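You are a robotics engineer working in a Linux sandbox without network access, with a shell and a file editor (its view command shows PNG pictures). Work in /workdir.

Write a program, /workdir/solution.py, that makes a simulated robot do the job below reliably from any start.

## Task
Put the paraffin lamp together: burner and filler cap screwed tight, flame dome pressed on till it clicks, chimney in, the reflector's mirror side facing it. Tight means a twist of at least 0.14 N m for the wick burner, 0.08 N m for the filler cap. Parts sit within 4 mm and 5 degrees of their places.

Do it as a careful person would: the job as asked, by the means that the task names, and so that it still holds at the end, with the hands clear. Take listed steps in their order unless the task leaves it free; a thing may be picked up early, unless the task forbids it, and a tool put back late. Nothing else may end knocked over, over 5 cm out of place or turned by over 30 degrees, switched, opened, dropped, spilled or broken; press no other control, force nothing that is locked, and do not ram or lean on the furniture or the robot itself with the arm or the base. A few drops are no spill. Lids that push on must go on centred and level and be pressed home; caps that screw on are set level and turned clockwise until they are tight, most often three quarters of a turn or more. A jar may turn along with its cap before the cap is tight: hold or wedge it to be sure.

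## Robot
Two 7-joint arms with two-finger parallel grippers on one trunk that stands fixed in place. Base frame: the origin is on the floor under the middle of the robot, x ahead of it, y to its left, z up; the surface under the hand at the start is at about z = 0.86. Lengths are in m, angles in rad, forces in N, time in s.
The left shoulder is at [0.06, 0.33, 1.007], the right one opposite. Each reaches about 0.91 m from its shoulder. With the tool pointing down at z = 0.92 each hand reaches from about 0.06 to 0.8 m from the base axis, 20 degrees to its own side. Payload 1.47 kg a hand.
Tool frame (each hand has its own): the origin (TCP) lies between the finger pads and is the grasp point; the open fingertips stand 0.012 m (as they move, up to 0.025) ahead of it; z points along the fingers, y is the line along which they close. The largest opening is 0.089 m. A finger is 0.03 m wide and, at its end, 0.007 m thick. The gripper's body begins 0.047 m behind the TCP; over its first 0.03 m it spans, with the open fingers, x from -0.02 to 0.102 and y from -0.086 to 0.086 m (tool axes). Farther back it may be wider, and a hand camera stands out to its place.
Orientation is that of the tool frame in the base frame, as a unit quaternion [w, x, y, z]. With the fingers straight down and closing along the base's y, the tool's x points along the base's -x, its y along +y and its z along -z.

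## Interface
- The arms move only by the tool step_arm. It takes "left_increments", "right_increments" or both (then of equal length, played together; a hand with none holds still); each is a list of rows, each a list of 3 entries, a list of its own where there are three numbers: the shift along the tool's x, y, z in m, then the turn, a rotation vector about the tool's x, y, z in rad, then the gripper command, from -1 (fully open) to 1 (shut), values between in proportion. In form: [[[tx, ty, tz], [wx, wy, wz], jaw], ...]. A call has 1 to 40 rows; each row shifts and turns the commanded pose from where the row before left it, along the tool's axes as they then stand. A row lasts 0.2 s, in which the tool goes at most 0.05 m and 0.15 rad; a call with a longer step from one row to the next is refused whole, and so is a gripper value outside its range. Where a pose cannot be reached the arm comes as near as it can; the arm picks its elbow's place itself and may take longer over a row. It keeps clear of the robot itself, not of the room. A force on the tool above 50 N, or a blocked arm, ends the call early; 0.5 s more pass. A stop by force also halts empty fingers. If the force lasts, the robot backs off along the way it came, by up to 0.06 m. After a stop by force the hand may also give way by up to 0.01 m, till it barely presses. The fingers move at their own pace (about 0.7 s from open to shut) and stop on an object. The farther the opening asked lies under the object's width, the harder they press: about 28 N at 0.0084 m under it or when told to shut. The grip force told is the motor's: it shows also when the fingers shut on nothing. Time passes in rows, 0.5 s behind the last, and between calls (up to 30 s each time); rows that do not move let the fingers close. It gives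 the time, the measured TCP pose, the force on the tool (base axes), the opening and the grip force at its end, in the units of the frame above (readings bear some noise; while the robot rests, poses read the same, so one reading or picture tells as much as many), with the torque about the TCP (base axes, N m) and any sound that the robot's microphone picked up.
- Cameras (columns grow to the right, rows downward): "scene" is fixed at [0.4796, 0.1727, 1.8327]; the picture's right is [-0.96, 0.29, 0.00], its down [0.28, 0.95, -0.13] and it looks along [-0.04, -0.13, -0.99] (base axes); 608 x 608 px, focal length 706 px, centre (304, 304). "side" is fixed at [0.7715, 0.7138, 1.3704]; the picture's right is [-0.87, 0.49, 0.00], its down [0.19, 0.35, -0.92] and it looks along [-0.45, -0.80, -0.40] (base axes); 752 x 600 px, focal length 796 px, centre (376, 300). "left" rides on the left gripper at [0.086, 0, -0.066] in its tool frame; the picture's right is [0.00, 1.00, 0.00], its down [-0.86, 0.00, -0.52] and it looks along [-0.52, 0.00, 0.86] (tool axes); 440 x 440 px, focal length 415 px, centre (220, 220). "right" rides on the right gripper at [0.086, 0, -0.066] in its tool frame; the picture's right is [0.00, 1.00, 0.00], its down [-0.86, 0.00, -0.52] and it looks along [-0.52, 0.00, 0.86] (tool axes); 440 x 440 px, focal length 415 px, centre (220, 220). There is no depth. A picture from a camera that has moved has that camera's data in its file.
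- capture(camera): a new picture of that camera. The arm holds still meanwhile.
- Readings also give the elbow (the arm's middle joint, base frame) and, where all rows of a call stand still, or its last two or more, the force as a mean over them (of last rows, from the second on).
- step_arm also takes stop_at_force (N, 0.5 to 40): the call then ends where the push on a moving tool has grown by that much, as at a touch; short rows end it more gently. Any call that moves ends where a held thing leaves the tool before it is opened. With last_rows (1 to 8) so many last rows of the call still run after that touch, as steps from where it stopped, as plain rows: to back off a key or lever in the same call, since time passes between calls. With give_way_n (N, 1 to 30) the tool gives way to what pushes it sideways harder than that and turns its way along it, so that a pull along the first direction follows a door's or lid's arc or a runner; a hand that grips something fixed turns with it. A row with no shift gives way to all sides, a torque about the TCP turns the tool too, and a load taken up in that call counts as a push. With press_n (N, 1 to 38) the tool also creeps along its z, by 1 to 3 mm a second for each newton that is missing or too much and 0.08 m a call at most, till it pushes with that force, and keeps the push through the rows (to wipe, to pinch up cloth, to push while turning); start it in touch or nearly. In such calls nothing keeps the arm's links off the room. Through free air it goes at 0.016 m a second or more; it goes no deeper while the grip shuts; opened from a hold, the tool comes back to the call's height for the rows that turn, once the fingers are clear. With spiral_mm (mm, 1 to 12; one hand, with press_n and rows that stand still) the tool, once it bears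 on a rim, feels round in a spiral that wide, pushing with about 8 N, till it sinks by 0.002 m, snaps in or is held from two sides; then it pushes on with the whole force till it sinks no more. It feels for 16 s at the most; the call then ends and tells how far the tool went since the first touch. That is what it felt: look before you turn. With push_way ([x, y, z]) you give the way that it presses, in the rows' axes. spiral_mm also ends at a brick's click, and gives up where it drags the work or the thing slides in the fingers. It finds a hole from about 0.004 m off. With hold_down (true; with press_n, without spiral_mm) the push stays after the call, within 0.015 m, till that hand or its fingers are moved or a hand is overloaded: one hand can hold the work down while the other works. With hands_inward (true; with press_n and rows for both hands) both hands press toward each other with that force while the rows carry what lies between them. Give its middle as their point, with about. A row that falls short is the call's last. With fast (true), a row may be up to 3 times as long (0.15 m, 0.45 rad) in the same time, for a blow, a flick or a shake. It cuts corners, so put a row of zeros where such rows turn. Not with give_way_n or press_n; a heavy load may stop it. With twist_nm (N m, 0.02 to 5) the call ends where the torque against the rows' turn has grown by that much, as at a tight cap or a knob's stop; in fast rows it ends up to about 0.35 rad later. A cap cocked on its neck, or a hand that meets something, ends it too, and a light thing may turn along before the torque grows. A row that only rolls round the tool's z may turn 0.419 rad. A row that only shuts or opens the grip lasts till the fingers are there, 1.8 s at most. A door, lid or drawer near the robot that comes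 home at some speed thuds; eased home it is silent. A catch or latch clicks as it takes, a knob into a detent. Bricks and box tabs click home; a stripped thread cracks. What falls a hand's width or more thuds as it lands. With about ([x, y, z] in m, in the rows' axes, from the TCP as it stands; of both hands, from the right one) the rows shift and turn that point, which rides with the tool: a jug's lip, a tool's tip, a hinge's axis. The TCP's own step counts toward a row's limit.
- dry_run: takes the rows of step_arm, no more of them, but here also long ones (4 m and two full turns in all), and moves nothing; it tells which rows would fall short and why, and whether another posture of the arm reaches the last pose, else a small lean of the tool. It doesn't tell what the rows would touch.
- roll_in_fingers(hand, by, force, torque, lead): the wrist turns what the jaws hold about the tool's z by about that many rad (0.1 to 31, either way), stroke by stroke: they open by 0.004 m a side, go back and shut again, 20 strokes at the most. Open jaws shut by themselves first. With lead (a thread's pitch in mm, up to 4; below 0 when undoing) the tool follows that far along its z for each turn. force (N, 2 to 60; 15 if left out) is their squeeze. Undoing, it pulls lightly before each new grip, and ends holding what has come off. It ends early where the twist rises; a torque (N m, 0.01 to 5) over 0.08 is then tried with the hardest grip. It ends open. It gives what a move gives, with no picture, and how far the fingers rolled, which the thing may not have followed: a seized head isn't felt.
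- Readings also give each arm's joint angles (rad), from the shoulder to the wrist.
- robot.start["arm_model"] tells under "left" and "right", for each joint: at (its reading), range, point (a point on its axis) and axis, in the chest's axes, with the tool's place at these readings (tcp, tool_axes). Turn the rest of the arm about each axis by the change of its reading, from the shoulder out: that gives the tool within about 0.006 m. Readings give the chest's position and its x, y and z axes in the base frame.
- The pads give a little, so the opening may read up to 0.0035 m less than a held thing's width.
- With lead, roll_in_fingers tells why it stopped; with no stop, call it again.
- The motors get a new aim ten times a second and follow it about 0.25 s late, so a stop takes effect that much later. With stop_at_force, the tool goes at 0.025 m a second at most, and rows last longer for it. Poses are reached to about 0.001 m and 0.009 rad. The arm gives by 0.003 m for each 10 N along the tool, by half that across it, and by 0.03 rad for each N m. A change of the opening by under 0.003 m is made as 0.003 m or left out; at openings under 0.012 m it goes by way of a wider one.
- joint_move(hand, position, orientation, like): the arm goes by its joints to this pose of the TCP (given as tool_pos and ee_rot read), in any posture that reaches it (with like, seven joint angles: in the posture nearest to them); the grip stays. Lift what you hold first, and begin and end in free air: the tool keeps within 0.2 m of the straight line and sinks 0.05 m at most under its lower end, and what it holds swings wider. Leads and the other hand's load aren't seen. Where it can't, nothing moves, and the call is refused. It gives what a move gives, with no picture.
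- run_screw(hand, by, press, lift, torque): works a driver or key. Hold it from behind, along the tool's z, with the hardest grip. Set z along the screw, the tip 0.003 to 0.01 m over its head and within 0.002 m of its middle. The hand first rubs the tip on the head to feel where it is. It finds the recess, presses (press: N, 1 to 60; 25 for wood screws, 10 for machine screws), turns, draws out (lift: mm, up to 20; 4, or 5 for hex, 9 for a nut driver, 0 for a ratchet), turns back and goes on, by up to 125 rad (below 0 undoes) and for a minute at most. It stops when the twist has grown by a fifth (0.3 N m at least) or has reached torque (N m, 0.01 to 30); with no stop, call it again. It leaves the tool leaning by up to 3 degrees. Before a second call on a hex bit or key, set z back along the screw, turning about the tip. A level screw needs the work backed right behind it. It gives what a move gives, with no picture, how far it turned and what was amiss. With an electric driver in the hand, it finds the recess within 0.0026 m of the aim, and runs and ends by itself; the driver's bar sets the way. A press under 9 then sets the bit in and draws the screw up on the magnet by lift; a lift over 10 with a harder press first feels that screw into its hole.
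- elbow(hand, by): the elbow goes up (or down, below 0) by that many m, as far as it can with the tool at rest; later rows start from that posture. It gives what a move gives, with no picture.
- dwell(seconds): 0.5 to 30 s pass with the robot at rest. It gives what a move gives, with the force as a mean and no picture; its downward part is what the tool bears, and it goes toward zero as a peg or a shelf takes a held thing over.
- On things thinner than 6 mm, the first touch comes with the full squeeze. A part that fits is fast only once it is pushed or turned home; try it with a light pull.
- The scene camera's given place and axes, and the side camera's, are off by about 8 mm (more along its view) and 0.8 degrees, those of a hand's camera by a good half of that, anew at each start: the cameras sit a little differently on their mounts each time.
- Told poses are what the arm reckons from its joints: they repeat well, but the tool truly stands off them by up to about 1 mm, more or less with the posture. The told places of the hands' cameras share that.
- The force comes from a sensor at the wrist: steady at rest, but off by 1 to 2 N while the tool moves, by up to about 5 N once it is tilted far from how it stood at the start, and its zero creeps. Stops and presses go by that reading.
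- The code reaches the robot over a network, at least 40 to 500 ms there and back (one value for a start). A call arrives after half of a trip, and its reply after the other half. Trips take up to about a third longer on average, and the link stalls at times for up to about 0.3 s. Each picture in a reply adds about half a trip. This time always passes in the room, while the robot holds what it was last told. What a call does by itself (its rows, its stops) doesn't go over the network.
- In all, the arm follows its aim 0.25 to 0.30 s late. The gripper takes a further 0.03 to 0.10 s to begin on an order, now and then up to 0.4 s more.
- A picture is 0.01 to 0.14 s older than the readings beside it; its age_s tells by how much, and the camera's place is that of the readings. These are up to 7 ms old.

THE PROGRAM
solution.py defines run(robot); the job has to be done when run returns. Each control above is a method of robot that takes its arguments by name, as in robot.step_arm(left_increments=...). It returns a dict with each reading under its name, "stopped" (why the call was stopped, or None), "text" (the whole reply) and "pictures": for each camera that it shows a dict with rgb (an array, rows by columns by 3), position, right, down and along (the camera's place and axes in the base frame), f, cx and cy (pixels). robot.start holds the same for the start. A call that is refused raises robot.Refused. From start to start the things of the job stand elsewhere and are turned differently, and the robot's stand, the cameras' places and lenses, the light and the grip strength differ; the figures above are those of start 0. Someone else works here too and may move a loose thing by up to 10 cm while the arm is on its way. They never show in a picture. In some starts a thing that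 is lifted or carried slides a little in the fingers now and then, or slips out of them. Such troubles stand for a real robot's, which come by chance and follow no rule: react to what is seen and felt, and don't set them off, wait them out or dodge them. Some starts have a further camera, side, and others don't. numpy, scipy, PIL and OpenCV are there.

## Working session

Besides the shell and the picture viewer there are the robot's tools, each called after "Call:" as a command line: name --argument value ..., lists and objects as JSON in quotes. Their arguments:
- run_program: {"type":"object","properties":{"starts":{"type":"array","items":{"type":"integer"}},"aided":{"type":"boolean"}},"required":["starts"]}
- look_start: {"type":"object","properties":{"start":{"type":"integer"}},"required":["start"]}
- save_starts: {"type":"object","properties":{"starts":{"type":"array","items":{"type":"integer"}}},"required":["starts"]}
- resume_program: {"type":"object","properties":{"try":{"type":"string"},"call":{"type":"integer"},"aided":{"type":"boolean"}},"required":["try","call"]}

Start 0 reads:
time_s: 0.0
left_tool_pos: [0.3512, 0.1725, 1.2049]
left_ee_rot: [0.0, 0.001, 1.0, 0.0]
left_wrist_force: [0.0, 0.0, -0.1]
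left_wrist_torque: [0.0, 0.0, 0.0]
left_gripper_width: 0.0887
left_gripper_force: 0.0
left_joint angles: [0.953, -0.41, -0.309, 1.721, -0.126, 1.812, -2.505]
left_elbow: [0.0321, 0.3971, 1.2958]
right_tool_pos: [0.3574, -0.1596, 1.1442]
right_ee_rot: [0.0, 0.0, 1.0, 0.0]
right_wrist_force: [0.2, -0.1, 0.1]
right_wrist_torque: [0.01, 0.02, 0.0]
right_gripper_width: 0.0887
right_gripper_force: 0.1
right_joint angles: [1.075, -0.466, -0.393, 1.934, -0.173, 1.642, -2.435]
right_elbow: [0.035, -0.4169, 1.2911]
chest position: [0.0001, -0.0001, 1.0069]
chest axes: [[1.0, -0.0002, 0.0], [0.0002, 1.0, 0.0], [0.0, 0.0, 1.0]]
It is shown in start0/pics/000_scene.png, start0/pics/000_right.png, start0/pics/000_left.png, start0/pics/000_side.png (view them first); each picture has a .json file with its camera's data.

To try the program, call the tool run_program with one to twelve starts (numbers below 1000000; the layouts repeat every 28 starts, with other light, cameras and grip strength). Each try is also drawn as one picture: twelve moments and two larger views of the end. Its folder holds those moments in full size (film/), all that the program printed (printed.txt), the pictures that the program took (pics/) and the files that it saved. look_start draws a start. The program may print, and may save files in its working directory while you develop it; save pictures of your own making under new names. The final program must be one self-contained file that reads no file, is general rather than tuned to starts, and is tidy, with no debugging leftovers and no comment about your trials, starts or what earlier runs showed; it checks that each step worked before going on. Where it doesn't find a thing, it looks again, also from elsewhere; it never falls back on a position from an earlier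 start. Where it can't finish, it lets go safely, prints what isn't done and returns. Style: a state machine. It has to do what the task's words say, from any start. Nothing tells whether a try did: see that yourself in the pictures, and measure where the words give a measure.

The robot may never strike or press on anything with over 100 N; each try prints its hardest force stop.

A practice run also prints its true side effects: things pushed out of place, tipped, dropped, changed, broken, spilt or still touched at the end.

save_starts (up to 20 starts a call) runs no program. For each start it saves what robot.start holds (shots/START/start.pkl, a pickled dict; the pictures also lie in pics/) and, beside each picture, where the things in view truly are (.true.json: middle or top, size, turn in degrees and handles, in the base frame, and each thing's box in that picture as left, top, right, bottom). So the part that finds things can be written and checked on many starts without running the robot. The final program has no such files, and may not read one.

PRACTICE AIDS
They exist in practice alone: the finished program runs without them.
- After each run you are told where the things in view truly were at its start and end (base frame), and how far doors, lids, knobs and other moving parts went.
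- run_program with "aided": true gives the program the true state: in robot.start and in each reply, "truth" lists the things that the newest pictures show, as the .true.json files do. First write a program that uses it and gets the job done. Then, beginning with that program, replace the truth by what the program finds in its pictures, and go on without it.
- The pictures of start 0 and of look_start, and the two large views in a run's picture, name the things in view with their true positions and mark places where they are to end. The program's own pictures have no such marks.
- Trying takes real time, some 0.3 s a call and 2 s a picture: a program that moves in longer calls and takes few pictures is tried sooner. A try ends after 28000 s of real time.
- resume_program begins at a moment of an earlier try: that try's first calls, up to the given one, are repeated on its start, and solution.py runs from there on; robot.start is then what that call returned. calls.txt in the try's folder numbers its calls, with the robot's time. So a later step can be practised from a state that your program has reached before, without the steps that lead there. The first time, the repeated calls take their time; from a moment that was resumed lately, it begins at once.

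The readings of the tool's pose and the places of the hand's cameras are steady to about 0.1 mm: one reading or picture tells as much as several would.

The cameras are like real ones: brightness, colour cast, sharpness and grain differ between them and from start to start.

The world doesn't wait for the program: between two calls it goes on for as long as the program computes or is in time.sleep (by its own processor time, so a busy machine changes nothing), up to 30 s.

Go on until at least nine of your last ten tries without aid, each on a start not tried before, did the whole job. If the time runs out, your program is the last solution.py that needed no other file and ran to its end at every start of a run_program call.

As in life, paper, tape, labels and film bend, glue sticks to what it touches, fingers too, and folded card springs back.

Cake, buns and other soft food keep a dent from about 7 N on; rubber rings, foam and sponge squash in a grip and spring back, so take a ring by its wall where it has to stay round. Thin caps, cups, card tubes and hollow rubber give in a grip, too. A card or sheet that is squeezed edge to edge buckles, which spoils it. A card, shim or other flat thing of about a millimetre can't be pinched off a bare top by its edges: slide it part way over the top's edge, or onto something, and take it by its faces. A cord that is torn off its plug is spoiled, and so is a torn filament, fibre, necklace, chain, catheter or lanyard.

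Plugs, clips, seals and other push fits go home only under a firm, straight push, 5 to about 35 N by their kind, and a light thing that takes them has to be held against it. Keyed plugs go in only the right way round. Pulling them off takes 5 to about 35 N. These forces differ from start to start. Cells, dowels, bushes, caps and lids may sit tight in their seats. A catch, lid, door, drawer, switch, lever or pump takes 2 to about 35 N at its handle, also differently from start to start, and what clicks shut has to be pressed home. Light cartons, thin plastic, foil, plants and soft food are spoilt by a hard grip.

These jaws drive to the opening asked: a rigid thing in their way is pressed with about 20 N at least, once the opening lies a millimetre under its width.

```bash
cd /workdir; ls -laR . | head -50; for f in start0/pics/*.json; do echo $f; cat $f; echo; done
```

```text
.:
total 16
drwxr-xr-x  4 agent agent 4096 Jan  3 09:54 .
drwxr-xr-x 22 root  root  4096 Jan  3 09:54 ..
drwxr-xr-x  2 agent agent 4096 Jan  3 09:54 pics
drwxr-xr-x  3 agent agent 4096 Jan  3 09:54 start0

./pics:
total 8
drwxr-xr-x 2 agent agent 4096 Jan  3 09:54 .
drwxr-xr-x 4 agent agent 4096 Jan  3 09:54 ..

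./start0:
total 12
drwxr-xr-x 3 agent agent 4096 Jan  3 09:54 .
drwxr-xr-x 4 agent agent 4096 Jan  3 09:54 ..
drwxr-xr-x 2 agent agent 4096 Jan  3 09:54 pics

./start0/pics:
total 1516
drwxr-xr-x 2 agent agent   4096 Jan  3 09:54 .
drwxr-xr-x 3 agent agent   4096 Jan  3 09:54 ..
-rw-r--r-- 1 agent agent    191 Jan  1  1970 000_left.json
-rw-r--r-- 1 agent agent 231769 Jan  1  1970 000_left.png
-rw-r--r-- 1 agent agent    197 Jan  1  1970 000_right.json
-rw-r--r-- 1 agent agent 255188 Jan  1  1970 000_right.png
-rw-r--r-- 1 agent agent    196 Jan  1  1970 000_scene.json
-rw-r--r-- 1 agent agent 445750 Jan  1  1970 000_scene.png
-rw-r--r-- 1 agent agent    196 Jan  1  1970 000_side.json
-rw-r--r-- 1 agent agent 585840 Jan  1  1970 000_side.png
start0/pics/000_left.json
{"position": [0.2634, 0.1741, 1.2699], "right": [-0.0006, 1.0, 0.0008], "down": [0.8555, 0.0, 0.5178], "along": [0.5178, 0.001, -0.8555], "f": 415.3, "cx": 220.0, "cy": 220.0, "age_s": 0.041}
start0/pics/000_right.json
{"position": [0.2713, -0.1589, 1.2101], "right": [-0.0018, 1.0, -0.0001], "down": [0.8557, 0.0016, 0.5175], "along": [0.5175, 0.0009, -0.8557], "f": 415.3, "cx": 220.0, "cy": 220.0, "age_s": 0.041}
start0/pics/000_scene.json
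{"position": [0.4796, 0.1727, 1.8327], "right": [-0.9583, 0.2857, 0.0], "down": [0.2832, 0.95, -0.1313], "along": [-0.0375, -0.1259, -0.9913], "f": 705.7, "cx": 304.0, "cy": 304.0, "age_s": 0.102}
start0/pics/000_side.json
{"position": [0.7715, 0.7138, 1.3704], "right": [-0.8743, 0.4854, 0.0], "down": [0.194, 0.3494, -0.9166], "along": [-0.445, -0.8014, -0.3997], "f": 795.8, "cx": 376.0, "cy": 300.0, "age_s": 0.092}
```

View /workdir/start0/pics/000_scene.png

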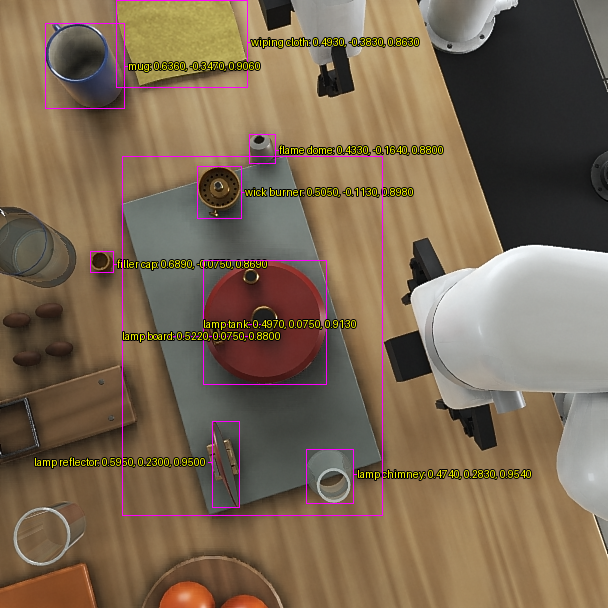

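View /workdir/start0/pics/000_side.png

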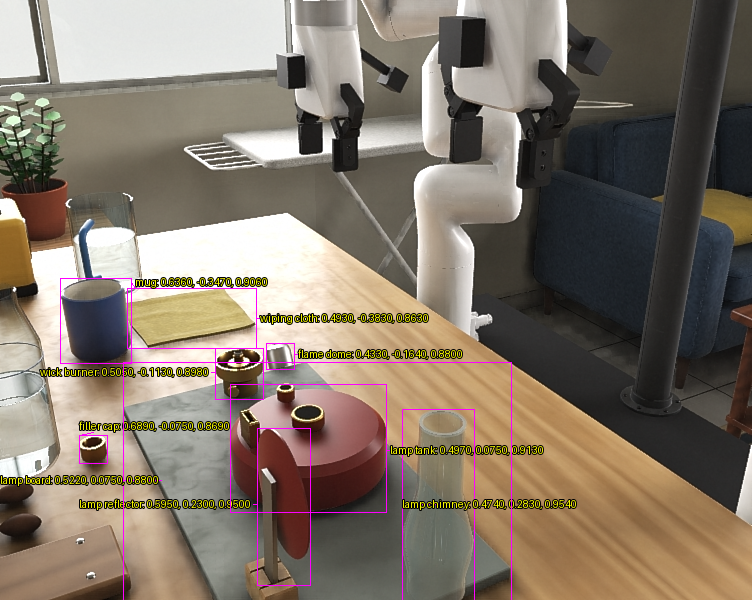

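View /workdir/start0/pics/000_left.png

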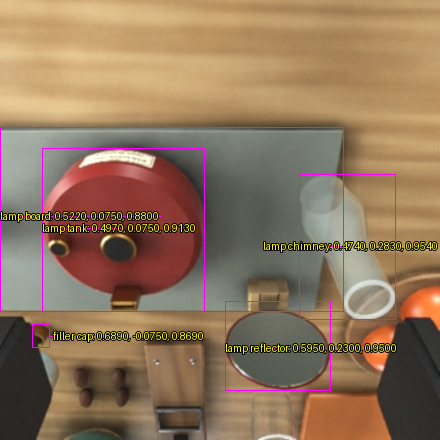

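View /workdir/start0/pics/000_right.png

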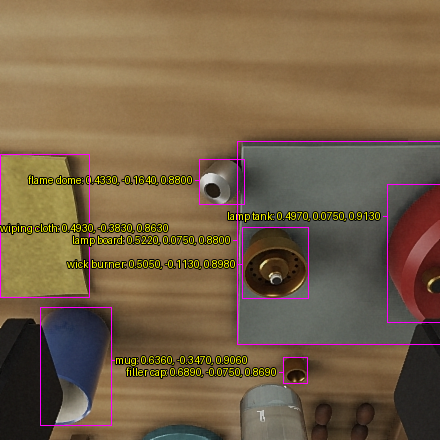

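Call:
save_starts --starts '[0,1,2,3,4,5,6,7,8,9,10,11,12,13]'

```text
shots/0: start.pkl, pics/000_scene.true.json, pics/000_right.true.json, pics/000_left.true.json, pics/000_side.true.json
shots/1: start.pkl, pics/000_scene.true.json, pics/000_right.true.json, pics/000_left.true.json, pics/000_side.true.json
shots/2: start.pkl, pics/000_scene.true.json, pics/000_right.true.json, pics/000_left.true.json, pics/000_side.true.json
start 3: the simulator could not run this start; take another
shots/4: start.pkl, pics/000_scene.true.json, pics/000_right.true.json, pics/000_left.true.json, pics/000_side.true.json
shots/5: start.pkl, pics/000_scene.true.json, pics/000_right.true.json, pics/000_left.true.json, pics/000_side.true.json
shots/6: start.pkl, pics/000_scene.true.json, pics/000_right.true.json, pics/000_left.true.json, pics/000_side.true.json
shots/7: start.pkl, pics/000_scene.true.json, pics/000_right.true.json, pics/000_left.true.json, pics/000_side.true.json
shots/8: start.pkl, pics/000_scene.true.json, pics/000_right.true.json, pics/000_left.true.json, pics/000_side.true.json
shots/9: start.pkl, pics/000_scene.true.json, pics/000_right.true.json, pics/000_left.true.json, pics/000_side.true.json
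shots/10: start.pkl, pics/000_scene.true.json, pics/000_right.true.json, pics/000_left.true.json, pics/000_side.true.json
shots/11: start.pkl, pics/000_scene.true.json, pics/000_right.true.json, pics/000_left.true.json, pics/000_side.true.json
shots/12: start.pkl, pics/000_scene.true.json, pics/000_right.true.json, pics/000_left.true.json, pics/000_side.true.json
shots/13: start.pkl, pics/000_scene.true.json, pics/000_right.true.json, pics/000_left.true.json, pics/000_side.true.json
```

```bash
cd /workdir; nproc; free -g; python3 -c "import cv2, scipy, numpy, sys; print(cv2.__version__, scipy.__version__, numpy.__version__, sys.version)"; pip list 2>/dev/null | head -50
```

```text
2
               total        used        free      shared  buff/cache   available
Mem:               3           0           3           0           0           3
Swap:              0           0           0
4.12.0 1.16.1 2.3.5 3.13.15 (main, Aug  5 2026, 12:25:43) [GCC 15.3.0]
```

```bash
cd /workdir; ls shots/0 shots/0/pics; cat shots/0/pics/000_scene.true.json; python3 -c "
import pickle
d=pickle.load(open('shots/0/start.pkl','rb'))
for k,v in d.items():
    if k=='pictures':
        for c,p in v.items(): print(c,{a:(b.shape if hasattr(b,'shape') and b.ndim>1 else b) for a,b in p.items()})
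    else: print(k,repr(v))
"
```

```text
shots/0:
pics
start.pkl

shots/0/pics:
000_left.json
000_left.png
000_left.true.json
000_right.json
000_right.png
000_right.true.json
000_scene.json
000_scene.png
000_scene.true.json
000_side.json
000_side.png
000_side.true.json
{"time_s": 0.0, "things": [{"name": "lamp chimney", "centre": [0.474, 0.283, 0.954], "size": [0.059, 0.059, 0.165], "yaw": -158.0, "tilt": 0, "foot_top_z": [0.872, 1.037], "box": [306, 449, 353, 503]}, {"name": "lamp reflector", "centre": [0.595, 0.23, 0.95], "size": [0.104, 0.014, 0.157], "yaw": -90.0, "tilt": 2, "foot_top_z": [0.872, 1.029], "box": [212, 421, 239, 507]}, {"name": "filler cap", "centre": [0.689, -0.075, 0.869], "size": [0.027, 0.027, 0.018], "yaw": -75.0, "tilt": 180, "foot_top_z": [0.86, 0.878], "box": [90, 251, 113, 272]}, {"name": "wick burner", "centre": [0.505, -0.113, 0.898], "size": [0.058, 0.063, 0.053], "yaw": 146.0, "tilt": 0, "foot_top_z": [0.872, 0.925], "box": [197, 166, 241, 218]}, {"name": "flame dome", "centre": [0.433, -0.164, 0.88], "size": [0.033, 0.033, 0.03], "yaw": -8.0, "tilt": 24, "foot_top_z": [0.859, 0.902], "box": [249, 134, 275, 163]}, {"name": "lamp tank", "centre": [0.497, 0.075, 0.913], "size": [0.16, 0.16, 0.082], "yaw": -90.0, "tilt": 0, "foot_top_z": [0.872, 0.954], "box": [203, 260, 326, 384]}, {"name": "wiping cloth", "centre": [0.493, -0.383, 0.863], "corners": [[0.572, -0.306, 0.863], [0.415, -0.299, 0.866], [0.41, -0.456, 0.863], [0.567, -0.464, 0.865]], "top_z": 0.866, "own_corners": [[0.415, -0.299, 0.866], [0.41, -0.456, 0.863], [0.567, -0.464, 0.865], [0.572, -0.306, 0.863]], "lies_open": 1.0, "box": [116, 0, 247, 87]}, {"name": "lamp board", "centre": [0.522, 0.075, 0.88], "size": [0.44, 0.24, 0.04], "yaw": -90.0, "tilt": 0, "foot_top_z": [0.86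, 0.9], "box": [122, 156, 382, 515]}, {"name": "mug", "centre": [0.636, -0.347, 0.906], "size": [0.118, 0.078, 0.092], "yaw": -70.0, "tilt": 0, "foot_top_z": [0.86, 0.952], "box": [45, 23, 124, 108]}]}stopped None
text 'time_s: 0.0\nleft_tool_pos: [0.3512, 0.1725, 1.2049]\nleft_ee_rot: [0.0, 0.001, 1.0, 0.0]\nleft_wrist_force: [0.0, 0.0, -0.1]\nleft_wrist_torque: [0.0, 0.0, 0.0]\nleft_gripper_width: 0.0887\nleft_gripper_force: 0.0\nleft_joint angles: [0.953, -0.41, -0.309, 1.721, -0.126, 1.812, -2.505]\nleft_elbow: [0.0321, 0.3971, 1.2958]\nright_tool_pos: [0.3574, -0.1596, 1.1442]\nright_ee_rot: [0.0, 0.0, 1.0, 0.0]\nright_wrist_force: [0.2, -0.1, 0.1]\nright_wrist_torque: [0.01, 0.02, 0.0]\nright_gripper_width: 0.0887\nright_gripper_force: 0.1\nright_joint angles: [1.075, -0.466, -0.393, 1.934, -0.173, 1.642, -2.435]\nright_elbow: [0.035, -0.4169, 1.2911]\nchest position: [0.0001, -0.0001, 1.0069]\nchest axes: [[1.0, -0.0002, 0.0], [0.0002, 1.0, 0.0], [0.0, 0.0, 1.0]]'
time_s 0.0
left_tool_pos [0.3512, 0.1725, 1.2049]
left_ee_rot [0.0, 0.001, 1.0, 0.0]
left_wrist_force [0.0, 0.0, -0.1]
left_wrist_torque [0.0, 0.0, 0.0]
left_gripper_width 0.0887
left_gripper_force 0.0
left_joint angles [0.953, -0.41, -0.309, 1.721, -0.126, 1.812, -2.505]
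left_elbow [0.0321, 0.3971, 1.2958]
right_tool_pos [0.3574, -0.1596, 1.1442]
right_ee_rot [0.0, 0.0, 1.0, 0.0]
right_wrist_force [0.2, -0.1, 0.1]
right_wrist_torque [0.01, 0.02, 0.0]
right_gripper_width 0.0887
right_gripper_force 0.1
right_joint angles [1.075, -0.466, -0.393, 1.934, -0.173, 1.642, -2.435]
right_elbow [0.035, -0.4169, 1.2911]
chest position [0.0001, -0.0001, 1.0069]
chest axes [[1.0, -0.0002, 0.0], [0.0002, 1.0, 0.0], [0.0, 0.0, 1.0]]
scene {'position': array([0.4796, 0.1727, 1.8327]), 'right': array([-0.9583,  0.2857,  0.    ]), 'down': array([ 0.2832,  0.95  , -0.1313]), 'along': array([-0.0375, -0.1259, -0.9913]), 'f': 705.7, 'cx': 304.0, 'cy': 304.0, 'age_s': 0.102, 'rgb': (608, 608, 3)}
right {'position': array([ 0.2713, -0.1589,  1.2101]), 'right': array([-1.8e-03,  1.0e+00, -1.0e-04]), 'down': array([0.8557, 0.0016, 0.5175]), 'along': array([ 0.5175,  0.0009, -0.8557]), 'f': 415.3, 'cx': 220.0, 'cy': 220.0, 'age_s': 0.041, 'rgb': (440, 440, 3)}
left {'position': array([0.2634, 0.1741, 1.2699]), 'right': array([-6.e-04,  1.e+00,  8.e-04]), 'down': array([0.8555, 0.    , 0.5178]), 'along': array([ 0.5178,  0.001 , -0.8555]), 'f': 415.3, 'cx': 220.0, 'cy': 220.0, 'age_s': 0.041, 'rgb': (440, 440, 3)}
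side {'position': array([0.7715, 0.7138, 1.3704]), 'right': array([-0.8743,  0.4854,  0.    ]), 'down': array([ 0.194 ,  0.3494, -0.9166]), 'along': array([-0.445 , -0.8014, -0.3997]), 'f': 795.8, 'cx': 376.0, 'cy': 300.0, 'age_s': 0.092, 'rgb': (600, 752, 3)}
arm_model {'left': {'at': [0.9526, -0.41015, -0.30875, 1.72124, -0.12566, 1.81113, -2.50437], 'range': [[-3.05433, 3.05433], [-2.02458, 2.05949], [-3.05433, 3.05433], [-0.05236, 3.15905], [-3.05433, 3.05433], [-1.65806, 3.10669], [-3.05433, 3.05433]], 'point': [[0.06, 0.33, 0.0], [0.06, 0.33, 0.0], [-0.0077, 0.4252, 0.2687], [0.0319, 0.3971, 0.2886], [0.2901, 0.2176, 0.4449], [0.2901, 0.2176, 0.4449], [0.3512, 0.1724, 0.3479]], 'axis': [[0.0, 0.0, -1.0], [0.8149, 0.5796, 0.0], [0.2311, -0.3249, -0.9171], [0.6149, 0.7793, -0.1211], [-0.7801, 0.5786, -0.238], [0.5956, 0.8033, 0.0006], [-0.0003, -0.0005, 1.0]], 'slides': [False, False, False, False, False, False, False], 'tcp': [0.3513, 0.1724, 0.1981], 'tool_axes': [[-1.0, 0.0007, -0.0003], [0.0007, 1.0, 0.0005], [0.0003, 0.0005, -1.0]]}, 'right': {'at': [1.07442, -0.46653, -0.3927, 1.93452, -0.17349, 1.64166, -2.43421], 'range': [[-3.05433, 3.05433], [-2.02458, 2.05949], [-3.05433, 3.05433], [-0.05236, 3.15905], [-3.05433, 3.05433], [-1.65806, 3.10669], [-3.05433, 3.05433]], 'point': [[0.06, -0.33, 0.0], [0.06, -0.33, 0.0], [-0.0028, -0.4459, 0.2617], [0.0355, -0.4174, 0.2835], [0.2997, -0.2089, 0.3838], [0.2997, -0.2089, 0.3838], [0.3575, -0.1595, 0.2868]], 'axis': [[0.0, 0.0, 1.0], [-0.8793, 0.4762, 0.0], [-0.2142, -0.3955, 0.8931], [-0.6497, 0.7405, 0.1721], [0.7579, 0.6485, 0.0706], [-0.6501, 0.7598, -0.0001], [0.0, -0.0001, -1.0]], 'slides': [False, False, False, False, False, False, False], 'tcp': [0.3575, -0.1595, 0.137], 'tool_axes': [[-1.0, -0.0003, 0.0], [-0.0003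, 1.0, -0.0001], [0.0, -0.0001, -1.0]]}}
```

Call:
save_starts --starts '[14,15,16,17,18,19,20,21,22,23,24,25,26,27,31]'

```text
shots/14: start.pkl, pics/000_scene.true.json, pics/000_right.true.json, pics/000_left.true.json, pics/000_side.true.json
shots/15: start.pkl, pics/000_scene.true.json, pics/000_right.true.json, pics/000_left.true.json, pics/000_side.true.json
shots/16: start.pkl, pics/000_scene.true.json, pics/000_right.true.json, pics/000_left.true.json, pics/000_side.true.json
shots/17: start.pkl, pics/000_scene.true.json, pics/000_right.true.json, pics/000_left.true.json, pics/000_side.true.json
shots/18: start.pkl, pics/000_scene.true.json, pics/000_right.true.json, pics/000_left.true.json, pics/000_side.true.json
shots/19: start.pkl, pics/000_scene.true.json, pics/000_right.true.json, pics/000_left.true.json, pics/000_side.true.json
shots/20: start.pkl, pics/000_scene.true.json, pics/000_right.true.json, pics/000_left.true.json, pics/000_side.true.json
shots/21: start.pkl, pics/000_scene.true.json, pics/000_right.true.json, pics/000_left.true.json, pics/000_side.true.json
shots/22: start.pkl, pics/000_scene.true.json, pics/000_right.true.json, pics/000_left.true.json, pics/000_side.true.json
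shots/23: start.pkl, pics/000_scene.true.json, pics/000_right.true.json, pics/000_left.true.json, pics/000_side.true.json
shots/24: start.pkl, pics/000_scene.true.json, pics/000_right.true.json, pics/000_left.true.json, pics/000_side.true.json
shots/25: start.pkl, pics/000_scene.true.json, pics/000_right.true.json, pics/000_left.true.json, pics/000_side.true.json
shots/26: start.pkl, pics/000_scene.true.json, pics/000_right.true.json, pics/000_left.true.json, pics/000_side.true.json
shots/27: start.pkl, pics/000_scene.true.json, pics/000_right.true.json, pics/000_left.true.json, pics/000_side.true.json
shots/31: start.pkl, pics/000_scene.true.json, pics/000_right.true.json, pics/000_left.true.json, pics/000_side.true.json
```

```bash
cd /workdir; mkdir -p tools work; cat > tools/tab.py <<'E'
import json,glob,os,pickle
def truth(s):
    T={}
    for f in glob.glob(f'/workdir/shots/{s}/pics/*.true.json'):
        for t in json.load(open(f))['things']:
            T.setdefault(t['name'],t)
    return T
def starts(): return sorted(int(x) for x in os.listdir('/workdir/shots') if os.path.exists(f'/workdir/shots/{x}/start.pkl'))
def load(s): return pickle.load(open(f'/workdir/shots/{s}/start.pkl','rb'))
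if __name__=='__main__':
  for n in ['lamp board','lamp tank','wick burner','filler cap','flame dome','lamp chimney','lamp reflector']:
    print(n)
    for s in starts():
        t=truth(s).get(n)
        if t: print(' ',s,t['centre'],t['size'],t['yaw'],t['tilt'],t['foot_top_z'],{k:v for k,v in t.items() if k not in('name','centre','size','yaw','tilt','foot_top_z','box')} or '')
        else: print(' ',s,None)
  for s in starts():
    d=load(s)
    print(s,[k for k in truth(s) if not any(w in k for w in['lamp','wick','filler','flame'])], list(d['pictures']), d['left_tool_pos'],d['right_tool_pos'],d['chest position'])
E
python3 tools/tab.py
```

```text
lamp board
  0 [0.522, 0.075, 0.88] [0.44, 0.24, 0.04] -90.0 0 [0.86, 0.9] 
  1 [0.622, -0.025, 0.88] [0.44, 0.24, 0.04] -90.0 0 [0.86, 0.9] 
  2 [0.622, 0.025, 0.88] [0.44, 0.24, 0.04] -90.0 0 [0.86, 0.9] 
  4 [0.572, -0.025, 0.88] [0.44, 0.24, 0.04] -90.0 0 [0.86, 0.9] 
  5 [0.522, 0.075, 0.88] [0.44, 0.24, 0.04] -90.0 0 [0.86, 0.9] 
  6 [0.572, -0.025, 0.88] [0.44, 0.24, 0.04] -90.0 0 [0.86, 0.9] 
  7 [0.572, 0.125, 0.88] [0.44, 0.24, 0.04] -90.0 0 [0.86, 0.9] 
  8 [0.572, 0.125, 0.88] [0.44, 0.24, 0.04] -90.0 0 [0.86, 0.9] 
  9 [0.572, 0.025, 0.88] [0.44, 0.24, 0.04] -90.0 0 [0.86, 0.9] 
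  10 None
  11 [0.522, 0.025, 0.88] [0.44, 0.24, 0.04] -90.0 0 [0.86, 0.9] 
  12 [0.522, 0.075, 0.88] [0.44, 0.24, 0.04] -90.0 0 [0.86, 0.9] 
  13 [0.572, 0.025, 0.88] [0.44, 0.24, 0.04] -90.0 0 [0.86, 0.9] 
  14 [0.622, 0.075, 0.88] [0.44, 0.24, 0.04] -90.0 0 [0.86, 0.9] 
  15 [0.522, 0.025, 0.88] [0.44, 0.24, 0.04] -90.0 0 [0.86, 0.9] 
  16 None
  17 [0.572, 0.125, 0.88] [0.44, 0.24, 0.04] -90.0 0 [0.86, 0.9] 
  18 None
  19 [0.572, -0.025, 0.88] [0.44, 0.24, 0.04] -90.0 0 [0.86, 0.9] 
  20 None
  21 [0.622, -0.025, 0.88] [0.44, 0.24, 0.04] -90.0 0 [0.86, 0.9] 
  22 [0.622, -0.025, 0.88] [0.44, 0.24, 0.04] -90.0 0 [0.86, 0.9] 
  23 [0.572, 0.025, 0.88] [0.44, 0.24, 0.04] -90.0 0 [0.86, 0.9] 
  24 [0.572, -0.025, 0.88] [0.44, 0.24, 0.04] -90.0 0 [0.86, 0.9] 
  25 [0.522, -0.025, 0.88] [0.44, 0.24, 0.04] -90.0 0 [0.86, 0.9] 
  26 [0.572, -0.075, 0.88] [0.44, 0.24, 0.04] -90.0 0 [0.86, 0.9] 
  27 [0.572, -0.025, 0.88] [0.44, 0.24, 0.04] -90.0 0 [0.86, 0.9] 
  31 [0.572, 0.075, 0.88] [0.44, 0.24, 0.04] -90.0 0 [0.86, 0.9] 
lamp tank
  0 [0.497, 0.075, 0.913] [0.16, 0.16, 0.082] -90.0 0 [0.872, 0.954] 
  1 [0.597, -0.025, 0.913] [0.16, 0.16, 0.082] -90.0 0 [0.872, 0.954] 
  2 [0.597, 0.025, 0.913] [0.16, 0.16, 0.082] -90.0 0 [0.872, 0.954] 
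  4 [0.547, -0.025, 0.913] [0.16, 0.16, 0.082] -90.0 0 [0.872, 0.954] 
  5 [0.497, 0.075, 0.913] [0.16, 0.16, 0.082] -90.0 0 [0.872, 0.954] 
  6 [0.547, -0.025, 0.913] [0.16, 0.16, 0.082] -90.0 0 [0.872, 0.954] 
  7 [0.547, 0.125, 0.913] [0.16, 0.16, 0.082] -90.0 0 [0.872, 0.954] 
  8 [0.547, 0.125, 0.913] [0.16, 0.16, 0.082] -90.0 0 [0.872, 0.954] 
  9 [0.547, 0.025, 0.913] [0.16, 0.16, 0.082] -90.0 0 [0.872, 0.954] 
  10 [0.597, -0.025, 0.913] [0.16, 0.16, 0.082] -90.0 0 [0.872, 0.954] 
  11 [0.497, 0.025, 0.913] [0.16, 0.16, 0.082] -90.0 0 [0.872, 0.954] 
  12 [0.497, 0.075, 0.913] [0.16, 0.16, 0.082] -90.0 0 [0.872, 0.954] 
  13 [0.547, 0.025, 0.913] [0.16, 0.16, 0.082] -90.0 0 [0.872, 0.954] 
  14 [0.597, 0.075, 0.913] [0.16, 0.16, 0.082] -90.0 0 [0.872, 0.954] 
  15 [0.497, 0.025, 0.913] [0.16, 0.16, 0.082] -90.0 0 [0.872, 0.954] 
  16 [0.597, -0.025, 0.913] [0.16, 0.16, 0.082] -90.0 0 [0.872, 0.954] 
  17 [0.547, 0.125, 0.913] [0.16, 0.16, 0.082] -90.0 0 [0.872, 0.954] 
  18 [0.547, 0.075, 0.913] [0.16, 0.16, 0.082] -90.0 0 [0.872, 0.954] 
  19 [0.547, -0.025, 0.913] [0.16, 0.16, 0.082] -90.0 0 [0.872, 0.954] 
  20 [0.597, 0.075, 0.913] [0.16, 0.16, 0.082] -90.0 0 [0.872, 0.954] 
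  21 [0.597, -0.025, 0.913] [0.16, 0.16, 0.082] -90.0 0 [0.872, 0.954] 
  22 [0.597, -0.025, 0.913] [0.16, 0.16, 0.082] -90.0 0 [0.872, 0.954] 
  23 [0.547, 0.025, 0.913] [0.16, 0.16, 0.082] -90.0 0 [0.872, 0.954] 
  24 [0.547, -0.025, 0.913] [0.16, 0.16, 0.082] -90.0 0 [0.872, 0.954] 
  25 [0.497, -0.025, 0.913] [0.16, 0.16, 0.082] -90.0 0 [0.872, 0.954] 
  26 [0.547, -0.075, 0.913] [0.16, 0.16, 0.082] -90.0 0 [0.872, 0.954] 
  27 [0.547, -0.025, 0.913] [0.16, 0.16, 0.082] -90.0 0 [0.872, 0.954] 
  31 [0.547, 0.075, 0.913] [0.16, 0.16, 0.082] -90.0 0 [0.872, 0.954] 
wick burner
  0 [0.505, -0.113, 0.898] [0.058, 0.063, 0.053] 146.0 0 [0.872, 0.925] 
  1 [0.528, -0.241, 0.898] [0.058, 0.063, 0.053] -13.0 0 [0.872, 0.925] 
  2 [0.538, -0.214, 0.892] [0.058, 0.063, 0.053] -9.0 30 [0.85, 0.933] 
  4 [0.716, -0.122, 0.892] [0.058, 0.063, 0.053] -7.0 18 [0.856, 0.927] 
  5 [0.607, -0.06, 0.898] [0.058, 0.063, 0.053] -124.0 0 [0.872, 0.925] 
  6 [0.508, -0.27, 0.886] [0.058, 0.063, 0.053] -69.0 0 [0.86, 0.913] 
  7 [0.49, -0.069, 0.898] [0.058, 0.063, 0.053] 17.0 0 [0.872, 0.925] 
  8 [0.581, -0.091, 0.898] [0.058, 0.063, 0.053] -53.0 0 [0.872, 0.925] 
  9 [0.484, -0.154, 0.898] [0.058, 0.063, 0.053] -99.0 0 [0.872, 0.925] 
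  10 [0.458, -0.151, 0.889] [0.058, 0.063, 0.053] 79.0 74 [0.846, 0.933] 
  11 [0.638, -0.17, 0.898] [0.058, 0.063, 0.053] -41.0 0 [0.872, 0.925] 
  12 [0.388, -0.154, 0.892] [0.058, 0.063, 0.053] -127.0 19 [0.855, 0.928] 
  13 [0.462, -0.119, 0.898] [0.058, 0.063, 0.053] -115.0 0 [0.872, 0.925] 
  14 [0.538, -0.116, 0.898] [0.058, 0.063, 0.053] -153.0 0 [0.872, 0.925] 
  15 [0.661, -0.05, 0.893] [0.058, 0.063, 0.053] -102.0 22 [0.855, 0.931] 
  16 [0.73, -0.201, 0.898] [0.058, 0.063, 0.053] -145.0 0 [0.872, 0.925] 
  17 [0.542, -0.09, 0.898] [0.058, 0.063, 0.053] 68.0 0 [0.872, 0.925] 
  18 [0.622, -0.184, 0.889] [0.058, 0.063, 0.053] 176.0 75 [0.847, 0.931] 
  19 [0.717, -0.139, 0.892] [0.058, 0.063, 0.053] 6.0 19 [0.856, 0.927] 
  20 [0.624, -0.168, 0.886] [0.058, 0.063, 0.053] -97.0 0 [0.86, 0.913] 
  21 [0.723, -0.279, 0.886] [0.058, 0.063, 0.053] -16.0 74 [0.839, 0.933] 
  22 [0.515, -0.213, 0.898] [0.058, 0.063, 0.053] 40.0 0 [0.872, 0.925] 
  23 [0.646, -0.129, 0.898] [0.058, 0.063, 0.053] 52.0 0 [0.872, 0.925] 
  24 [0.551, 0.149, 0.898] [0.058, 0.063, 0.053] -119.0 0 [0.872, 0.925] 
  25 [0.378, -0.224, 0.892] [0.058, 0.063, 0.053] 101.0 18 [0.856, 0.929] 
  26 [0.493, -0.267, 0.898] [0.058, 0.063, 0.053] -103.0 0 [0.872, 0.925] 
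  27 [0.531, -0.215, 0.898] [0.058, 0.063, 0.053] -15.0 0 [0.872, 0.925] 
  31 [0.545, -0.17, 0.892] [0.058, 0.063, 0.053] 141.0 18 [0.854, 0.93] 
filler cap
  0 [0.689, -0.075, 0.869] [0.027, 0.027, 0.018] -75.0 180 [0.86, 0.878] 
  1 [0.71, -0.059, 0.881] [0.027, 0.027, 0.018] -38.0 0 [0.872, 0.89] 
  2 [0.638, 0.213, 0.881] [0.027, 0.027, 0.018] -11.0 0 [0.872, 0.89] 
  4 [0.485, 0.112, 0.881] [0.027, 0.027, 0.018] -13.0 0 [0.872, 0.89] 
  5 [0.655, 0.061, 0.875] [0.027, 0.027, 0.018] -110.0 33 [0.858, 0.892] 
  6 [0.484, -0.18, 0.881] [0.027, 0.027, 0.018] 25.0 0 [0.872, 0.89] 
  7 [0.581, -0.055, 0.881] [0.027, 0.027, 0.018] 137.0 0 [0.872, 0.89] 
  8 [0.628, 0.015, 0.881] [0.027, 0.027, 0.018] -70.0 0 [0.872, 0.89] 
  9 [0.623, -0.242, 0.869] [0.027, 0.027, 0.018] -83.0 180 [0.86, 0.878] 
  10 [0.717, -0.266, 0.869] [0.027, 0.027, 0.018] 88.0 0 [0.86, 0.878] 
  11 [0.628, 0.043, 0.881] [0.027, 0.027, 0.018] 127.0 0 [0.872, 0.89] 
  12 [0.442, 0.225, 0.881] [0.027, 0.027, 0.018] -47.0 0 [0.872, 0.89] 
  13 [0.685, 0.213, 0.881] [0.027, 0.027, 0.018] 158.0 0 [0.872, 0.89] 
  14 [0.485, 0.097, 0.869] [0.027, 0.027, 0.018] -73.0 0 [0.86, 0.878] 
  15 [0.546, 0.216, 0.881] [0.027, 0.027, 0.018] 78.0 0 [0.872, 0.89] 
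  16 [0.545, -0.292, 0.869] [0.027, 0.027, 0.018] -12.0 180 [0.86, 0.878] 
  17 [0.671, 0.142, 0.881] [0.027, 0.027, 0.018] 76.0 0 [0.872, 0.89] 
  18 [0.438, -0.091, 0.874] [0.027, 0.027, 0.018] 0.0 30 [0.86, 0.889] 
  19 [0.592, -0.258, 0.875] [0.027, 0.027, 0.018] -104.0 31 [0.858, 0.891] 
  20 [0.489, -0.05, 0.875] [0.027, 0.027, 0.018] -103.0 33 [0.858, 0.891] 
  21 [0.524, -0.269, 0.869] [0.027, 0.027, 0.018] -128.0 0 [0.86, 0.878] 
  22 [0.578, 0.084, 0.881] [0.027, 0.027, 0.018] 167.0 0 [0.872, 0.89] 
  23 [0.587, 0.156, 0.881] [0.027, 0.027, 0.018] -8.0 0 [0.872, 0.89] 
  24 [0.65, -0.22, 0.881] [0.027, 0.027, 0.018] -96.0 0 [0.872, 0.89] 
  25 [0.594, -0.259, 0.875] [0.027, 0.027, 0.018] 29.0 31 [0.857, 0.892] 
  26 [0.705, -0.107, 0.875] [0.027, 0.027, 0.018] 155.0 32 [0.858, 0.892] 
  27 [0.685, 0.112, 0.881] [0.027, 0.027, 0.018] 66.0 0 [0.872, 0.89] 
  31 [0.691, -0.062, 0.881] [0.027, 0.027, 0.018] 111.0 0 [0.872, 0.89] 
flame dome
  0 [0.433, -0.164, 0.88] [0.033, 0.033, 0.03] -8.0 24 [0.859, 0.902] 
  1 [0.599, -0.207, 0.887] [0.033, 0.033, 0.03] -19.0 0 [0.872, 0.902] 
  2 [0.695, -0.211, 0.881] [0.033, 0.033, 0.03] -137.0 27 [0.857, 0.904] 
  4 [0.708, -0.215, 0.881] [0.033, 0.033, 0.03] 19.0 27 [0.858, 0.903] 
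  5 [0.573, -0.144, 0.887] [0.033, 0.033, 0.03] 0.0 0 [0.872, 0.902] 
  6 [0.663, -0.16, 0.887] [0.033, 0.033, 0.03] 58.0 0 [0.872, 0.902] 
  7 [0.651, -0.155, 0.875] [0.033, 0.033, 0.03] -135.0 180 [0.86, 0.89] 
  8 [0.677, 0.002, 0.887] [0.033, 0.033, 0.03] 88.0 0 [0.872, 0.902] 
  9 [0.682, -0.179, 0.887] [0.033, 0.033, 0.03] 2.0 0 [0.872, 0.902] 
  10 [0.602, -0.308, 0.875] [0.033, 0.033, 0.03] 118.0 180 [0.86, 0.89] 
  11 [0.358, -0.217, 0.875] [0.033, 0.033, 0.03] 72.0 180 [0.86, 0.89] 
  12 [0.499, -0.162, 0.88] [0.033, 0.033, 0.03] 138.0 26 [0.857, 0.904] 
  13 [0.656, -0.258, 0.875] [0.033, 0.033, 0.03] -126.0 180 [0.86, 0.89] 
  14 [0.712, 0.044, 0.887] [0.033, 0.033, 0.03] 12.0 0 [0.872, 0.902] 
  15 [0.498, -0.192, 0.887] [0.033, 0.033, 0.03] 74.0 0 [0.872, 0.902] 
  16 [0.483, 0.007, 0.875] [0.033, 0.033, 0.03] -75.0 0 [0.86, 0.89] 
  17 [0.709, 0.059, 0.881] [0.033, 0.033, 0.03] -170.0 25 [0.859, 0.902] 
  18 [0.446, -0.15, 0.881] [0.033, 0.033, 0.03] 66.0 26 [0.858, 0.903] 
  19 [0.684, -0.205, 0.887] [0.033, 0.033, 0.03] -78.0 0 [0.872, 0.902] 
  20 [0.697, -0.108, 0.887] [0.033, 0.033, 0.03] -113.0 0 [0.872, 0.902] 
  21 [0.571, -0.305, 0.875] [0.033, 0.033, 0.03] 116.0 180 [0.86, 0.89] 
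  22 [0.605, -0.23, 0.887] [0.033, 0.033, 0.03] 70.0 0 [0.872, 0.902] 
  23 [0.69, 0.065, 0.887] [0.033, 0.033, 0.03] 94.0 0 [0.872, 0.902] 
  24 [0.558, -0.222, 0.887] [0.033, 0.033, 0.03] -117.0 0 [0.872, 0.902] 
  25 [0.622, -0.025, 0.887] [0.033, 0.033, 0.03] 108.0 0 [0.872, 0.902] 
  26 [0.663, -0.257, 0.887] [0.033, 0.033, 0.03] -89.0 0 [0.872, 0.902] 
  27 [0.691, -0.225, 0.887] [0.033, 0.033, 0.03] -57.0 0 [0.872, 0.902] 
  31 [0.642, -0.227, 0.877] [0.033, 0.033, 0.03] 167.0 90 [0.857, 0.897] 
lamp chimney
  0 [0.474, 0.283, 0.954] [0.059, 0.059, 0.165] -158.0 0 [0.872, 1.037] 
  1 [0.618, 0.151, 0.954] [0.059, 0.059, 0.165] -76.0 0 [0.872, 1.037] 
  2 [0.361, 0.178, 0.886] [0.059, 0.059, 0.165] 86.0 96 [0.836, 0.936] 
  4 [0.459, -0.178, 0.954] [0.059, 0.059, 0.165] -5.0 0 [0.872, 1.037] 
  5 [0.499, 0.42, 0.887] [0.059, 0.059, 0.165] -168.0 96 [0.837, 0.936] 
  6 [0.457, 0.149, 0.954] [0.059, 0.059, 0.165] 77.0 0 [0.872, 1.037] 
  7 [0.432, 0.504, 0.887] [0.059, 0.059, 0.165] -69.0 96 [0.846, 0.927] 
  8 [0.536, 0.337, 0.954] [0.059, 0.059, 0.165] 19.0 0 [0.872, 1.037] 
  9 [0.46, 0.382, 0.887] [0.059, 0.059, 0.165] 2.0 96 [0.837, 0.937] 
  10 [0.628, 0.12, 0.954] [0.059, 0.059, 0.165] 112.0 0 [0.872, 1.037] 
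  11 [0.495, 0.241, 0.954] [0.059, 0.059, 0.165] -167.0 0 [0.872, 1.037] 
  12 [0.398, 0.435, 0.887] [0.059, 0.059, 0.165] 179.0 96 [0.837, 0.936] 
  13 [0.594, 0.374, 0.887] [0.059, 0.059, 0.165] -176.0 96 [0.838, 0.936] 
  14 [0.355, 0.272, 0.887] [0.059, 0.059, 0.165] 92.0 96 [0.848, 0.926] 
  15 [0.273, 0.188, 0.887] [0.059, 0.059, 0.165] -73.0 96 [0.837, 0.937] 
  16 [0.512, 0.123, 0.954] [0.059, 0.059, 0.165] -38.0 0 [0.872, 1.037] 
  17 [0.565, 0.277, 0.954] [0.059, 0.059, 0.165] -177.0 0 [0.872, 1.037] 
  18 [0.829, 0.314, 0.889] [0.059, 0.059, 0.165] -81.0 89 [0.851, 0.927] 
  19 [0.531, 0.169, 0.954] [0.059, 0.059, 0.165] 6.0 0 [0.872, 1.037] 
  20 [0.618, 0.204, 0.954] [0.059, 0.059, 0.165] 105.0 0 [0.872, 1.037] 
  21 [0.627, 0.344, 0.887] [0.059, 0.059, 0.165] -175.0 96 [0.837, 0.937] 
  22 [0.513, 0.318, 0.887] [0.059, 0.059, 0.165] -4.0 96 [0.837, 0.937] 
  23 [0.5, 0.234, 0.954] [0.059, 0.059, 0.165] 81.0 0 [0.872, 1.037] 
  24 [0.311, 0.132, 0.886] [0.059, 0.059, 0.165] -96.0 96 [0.836, 0.936] 
  25 [0.479, 0.115, 0.954] [0.059, 0.059, 0.165] 87.0 0 [0.872, 1.037] 
  26 [0.508, 0.289, 0.886] [0.059, 0.059, 0.165] 178.0 96 [0.841, 0.93] 
  27 [0.529, 0.109, 0.954] [0.059, 0.059, 0.165] -166.0 0 [0.872, 1.037] 
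  31 [0.818, -0.021, 0.886] [0.059, 0.059, 0.165] 115.0 96 [0.84, 0.933] 
lamp reflector
  0 [0.595, 0.23, 0.95] [0.104, 0.014, 0.157] -90.0 2 [0.872, 1.029] 
  1 [0.695, 0.13, 0.95] [0.104, 0.014, 0.157] -90.0 2 [0.872, 1.029] 
  2 [0.695, 0.18, 0.95] [0.104, 0.014, 0.157] -90.0 2 [0.872, 1.029] 
  4 [0.645, 0.13, 0.95] [0.104, 0.014, 0.157] -90.0 2 [0.872, 1.029] 
  5 [0.595, 0.23, 0.95] [0.104, 0.014, 0.157] -90.0 2 [0.872, 1.029] 
  6 [0.645, 0.13, 0.95] [0.104, 0.014, 0.157] -90.0 2 [0.872, 1.029] 
  7 [0.645, 0.28, 0.95] [0.104, 0.014, 0.157] -90.0 2 [0.872, 1.029] 
  8 [0.645, 0.28, 0.95] [0.104, 0.014, 0.157] -90.0 2 [0.872, 1.029] 
  9 [0.645, 0.18, 0.95] [0.104, 0.014, 0.157] -90.0 2 [0.872, 1.029] 
  10 [0.695, 0.13, 0.95] [0.104, 0.014, 0.157] -90.0 2 [0.872, 1.029] 
  11 [0.595, 0.18, 0.95] [0.104, 0.014, 0.157] -90.0 2 [0.872, 1.029] 
  12 [0.595, 0.23, 0.95] [0.104, 0.014, 0.157] -90.0 2 [0.872, 1.029] 
  13 [0.645, 0.18, 0.95] [0.104, 0.014, 0.157] -90.0 2 [0.872, 1.029] 
  14 [0.695, 0.23, 0.95] [0.104, 0.014, 0.157] -90.0 2 [0.872, 1.029] 
  15 [0.595, 0.18, 0.95] [0.104, 0.014, 0.157] -90.0 2 [0.872, 1.029] 
  16 [0.695, 0.13, 0.95] [0.104, 0.014, 0.157] -90.0 2 [0.872, 1.029] 
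  17 [0.645, 0.28, 0.95] [0.104, 0.014, 0.157] -90.0 2 [0.872, 1.029] 
  18 [0.645, 0.23, 0.95] [0.104, 0.014, 0.157] -90.0 2 [0.872, 1.029] 
  19 [0.645, 0.13, 0.95] [0.104, 0.014, 0.157] -90.0 2 [0.872, 1.029] 
  20 [0.695, 0.23, 0.95] [0.104, 0.014, 0.157] -90.0 2 [0.872, 1.029] 
  21 [0.695, 0.13, 0.95] [0.104, 0.014, 0.157] -90.0 2 [0.872, 1.029] 
  22 [0.695, 0.13, 0.95] [0.104, 0.014, 0.157] -90.0 2 [0.872, 1.029] 
  23 [0.645, 0.18, 0.95] [0.104, 0.014, 0.157] -90.0 2 [0.872, 1.029] 
  24 [0.645, 0.13, 0.95] [0.104, 0.014, 0.157] -90.0 2 [0.872, 1.029] 
  25 [0.595, 0.13, 0.95] [0.104, 0.014, 0.157] -90.0 2 [0.872, 1.029] 
  26 [0.645, 0.08, 0.95] [0.104, 0.014, 0.157] -90.0 2 [0.872, 1.029] 
  27 [0.645, 0.13, 0.95] [0.104, 0.014, 0.157] -90.0 2 [0.872, 1.029] 
  31 [0.645, 0.23, 0.95] [0.104, 0.014, 0.157] -90.0 2 [0.872, 1.029] 
0 ['wiping cloth', 'mug'] ['scene', 'right', 'left', 'side'] [0.3512, 0.1725, 1.2049] [0.3574, -0.1596, 1.1442] [0.0001, -0.0001, 1.0069]
1 [] ['scene', 'right', 'left', 'side'] [0.3556, 0.1645, 1.1315] [0.3466, -0.1803, 1.1781] [0.0, 0.0001, 1.0069]
2 ['middle table drawer'] ['scene', 'right', 'left', 'side'] [0.3477, 0.1798, 1.2107] [0.3572, -0.1606, 1.167] [-0.0001, -0.0001, 1.0069]
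4 [] ['scene', 'right', 'left', 'side'] [0.3693, 0.1303, 1.1528] [0.336, -0.201, 1.2098] [-0.0001, -0.0001, 1.0069]
5 ['wiping cloth', 'mug'] ['scene', 'right', 'left', 'side'] [0.3487, 0.1773, 1.1727] [0.3658, -0.1405, 1.1635] [-0.0001, 0.0, 1.0069]
6 [] ['scene', 'right', 'left', 'side'] [0.3708, 0.1255, 1.2026] [0.3499, -0.1748, 1.2072] [-0.0001, 0.0, 1.0069]
7 ['wiping cloth'] ['scene', 'right', 'left', 'side'] [0.3177, 0.2288, 1.2208] [0.3784, -0.1004, 1.1814] [-0.0001, 0.0001, 1.0071]
8 ['wiping cloth', 'mug', 'soda bottle'] ['scene', 'right', 'left', 'side'] [0.3783, 0.2673, 1.1342] [0.4573, -0.0689, 1.1336] [-0.0001, 0.0, 1.007]
9 ['water jug', 'wiping cloth'] ['scene', 'right', 'left', 'side'] [0.3726, 0.1207, 1.1552] [0.3474, -0.6093, 1.137] [-0.0, 0.0001, 1.007]
10 ['coffee caddy'] ['scene', 'right', 'left', 'side'] [0.3838, 0.5658, 1.1109] [0.3423, -0.1892, 1.176] [0.0001, 0.0001, 1.007]
11 ['orange half'] ['scene', 'right', 'left', 'side'] [0.3474, 0.1806, 1.1565] [0.3723, -0.1237, 1.2048] [-0.0002, 0.0001, 1.0068]
12 [] ['scene', 'right', 'left', 'side'] [0.3252, 0.218, 1.1991] [0.315, -0.061, 1.2313] [-0.0, 0.0001, 1.0071]
13 ['wiping cloth'] ['scene', 'right', 'left', 'side'] [0.3349, 0.2028, 1.1408] [0.3632, -0.1452, 1.1503] [0.0001, 0.0002, 1.0072]
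14 [] ['scene', 'right', 'left', 'side'] [0.3798, 0.2645, 1.2196] [0.3831, -0.0816, 1.1989] [-0.0001, 0.0, 1.0069]
15 ['soda bottle'] ['scene', 'right', 'left', 'side'] [0.3422, 0.1899, 1.1821] [0.3803, -0.0942, 1.1526] [0.0, -0.0001, 1.0069]
16 ['coffee caddy'] ['scene', 'right', 'left', 'side'] [0.4589, 0.6581, 1.1108] [0.3623, -0.1487, 1.2377] [-0.0001, 0.0001, 1.007]
17 ['coffee caddy'] ['scene', 'right', 'left', 'side'] [0.2886, 0.659, 1.1537] [0.3897, -0.0393, 1.1909] [0.0001, -0.0, 1.007]
18 ['coffee caddy'] ['scene', 'right', 'left', 'side'] [0.337, 0.619, 1.1634] [0.3718, -0.1251, 1.238] [-0.0001, -0.0001, 1.0069]
19 [] ['scene', 'right', 'left', 'side'] [0.3763, 0.1091, 1.1776] [0.343, -0.1882, 1.2012] [0.0001, -0.0, 1.0071]
20 [] ['scene', 'right', 'left', 'side'] [0.3414, 0.1908, 1.2334] [0.3747, -0.1125, 1.1984] [-0.0, 0.0001, 1.0069]
21 [] ['scene', 'right', 'left', 'side'] [0.3826, 0.0814, 1.194] [0.3463, -0.1826, 1.1804] [-0.0, -0.0, 1.007]
22 [] ['scene', 'right', 'left', 'side'] [0.3715, 0.1243, 1.1612] [0.3672, -0.1372, 1.2289] [0.0002, -0.0002, 1.0071]
23 [] ['scene', 'right', 'left', 'side'] [0.341, 0.1933, 1.2041] [0.3782, -0.1007, 1.2138] [0.0, -0.0, 1.007]
24 [] ['scene', 'right', 'left', 'side'] [0.373, 0.1175, 1.172] [0.3642, -0.1448, 1.1538] [0.0001, 0.0, 1.007]
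25 ['coffee caddy', 'orange half'] ['scene', 'right', 'left', 'side'] [0.4679, 0.646, 1.1515] [0.3314, -0.208, 1.2215] [0.0001, -0.0, 1.007]
26 [] ['scene', 'right', 'left', 'side'] [0.3675, 0.1355, 1.2067] [0.3219, -0.2224, 1.1889] [-0.0002, 0.0001, 1.0069]
27 ['coffee caddy'] ['scene', 'right', 'left', 'side'] [0.3613, 0.5936, 1.1513] [0.3502, -0.1759, 1.1941] [-0.0001, 0.0002, 1.007]
31 ['water jug', 'wiping cloth'] ['scene', 'right', 'left', 'side'] [0.3692, 0.1322, 1.2033] [0.3527, -0.6035, 1.1335] [-0.0001, 0.0, 1.007]
```

```bash
cd /workdir; cat > tools/mont.py <<'E'
import sys,cv2,numpy as np
sys.path.insert(0,'/workdir/tools')
from tab import *
def mont(ims,cols,out,labels=None):
    h=max(i.shape[0] for i in ims); w=max(i.shape[1] for i in ims)
    rows=(len(ims)+cols-1)//cols
    M=np.zeros((rows*h,cols*w,3),np.uint8)
    for k,i in enumerate(ims):
        i=np.ascontiguousarray(i).copy()
        if i.ndim==2: i=np.dstack([i]*3)
        if labels: cv2.putText(i,str(labels[k]),(4,18),0,0.6,(0,255,0),2)
        M[k//cols*h:k//cols*h+i.shape[0],k%cols*w:k%cols*w+i.shape[1]]=i
    cv2.imwrite(out,M[...,::-1])
if __name__=='__main__':
    S=starts()
    for j in range(0,len(S),6):
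        mont([load(s)['pictures']['scene']['rgb'] for s in S[j:j+6]],3,f'/workdir/work/scene{j//6}.png',S[j:j+6])
E
python3 tools/mont.py
```

```text
(no output)
```

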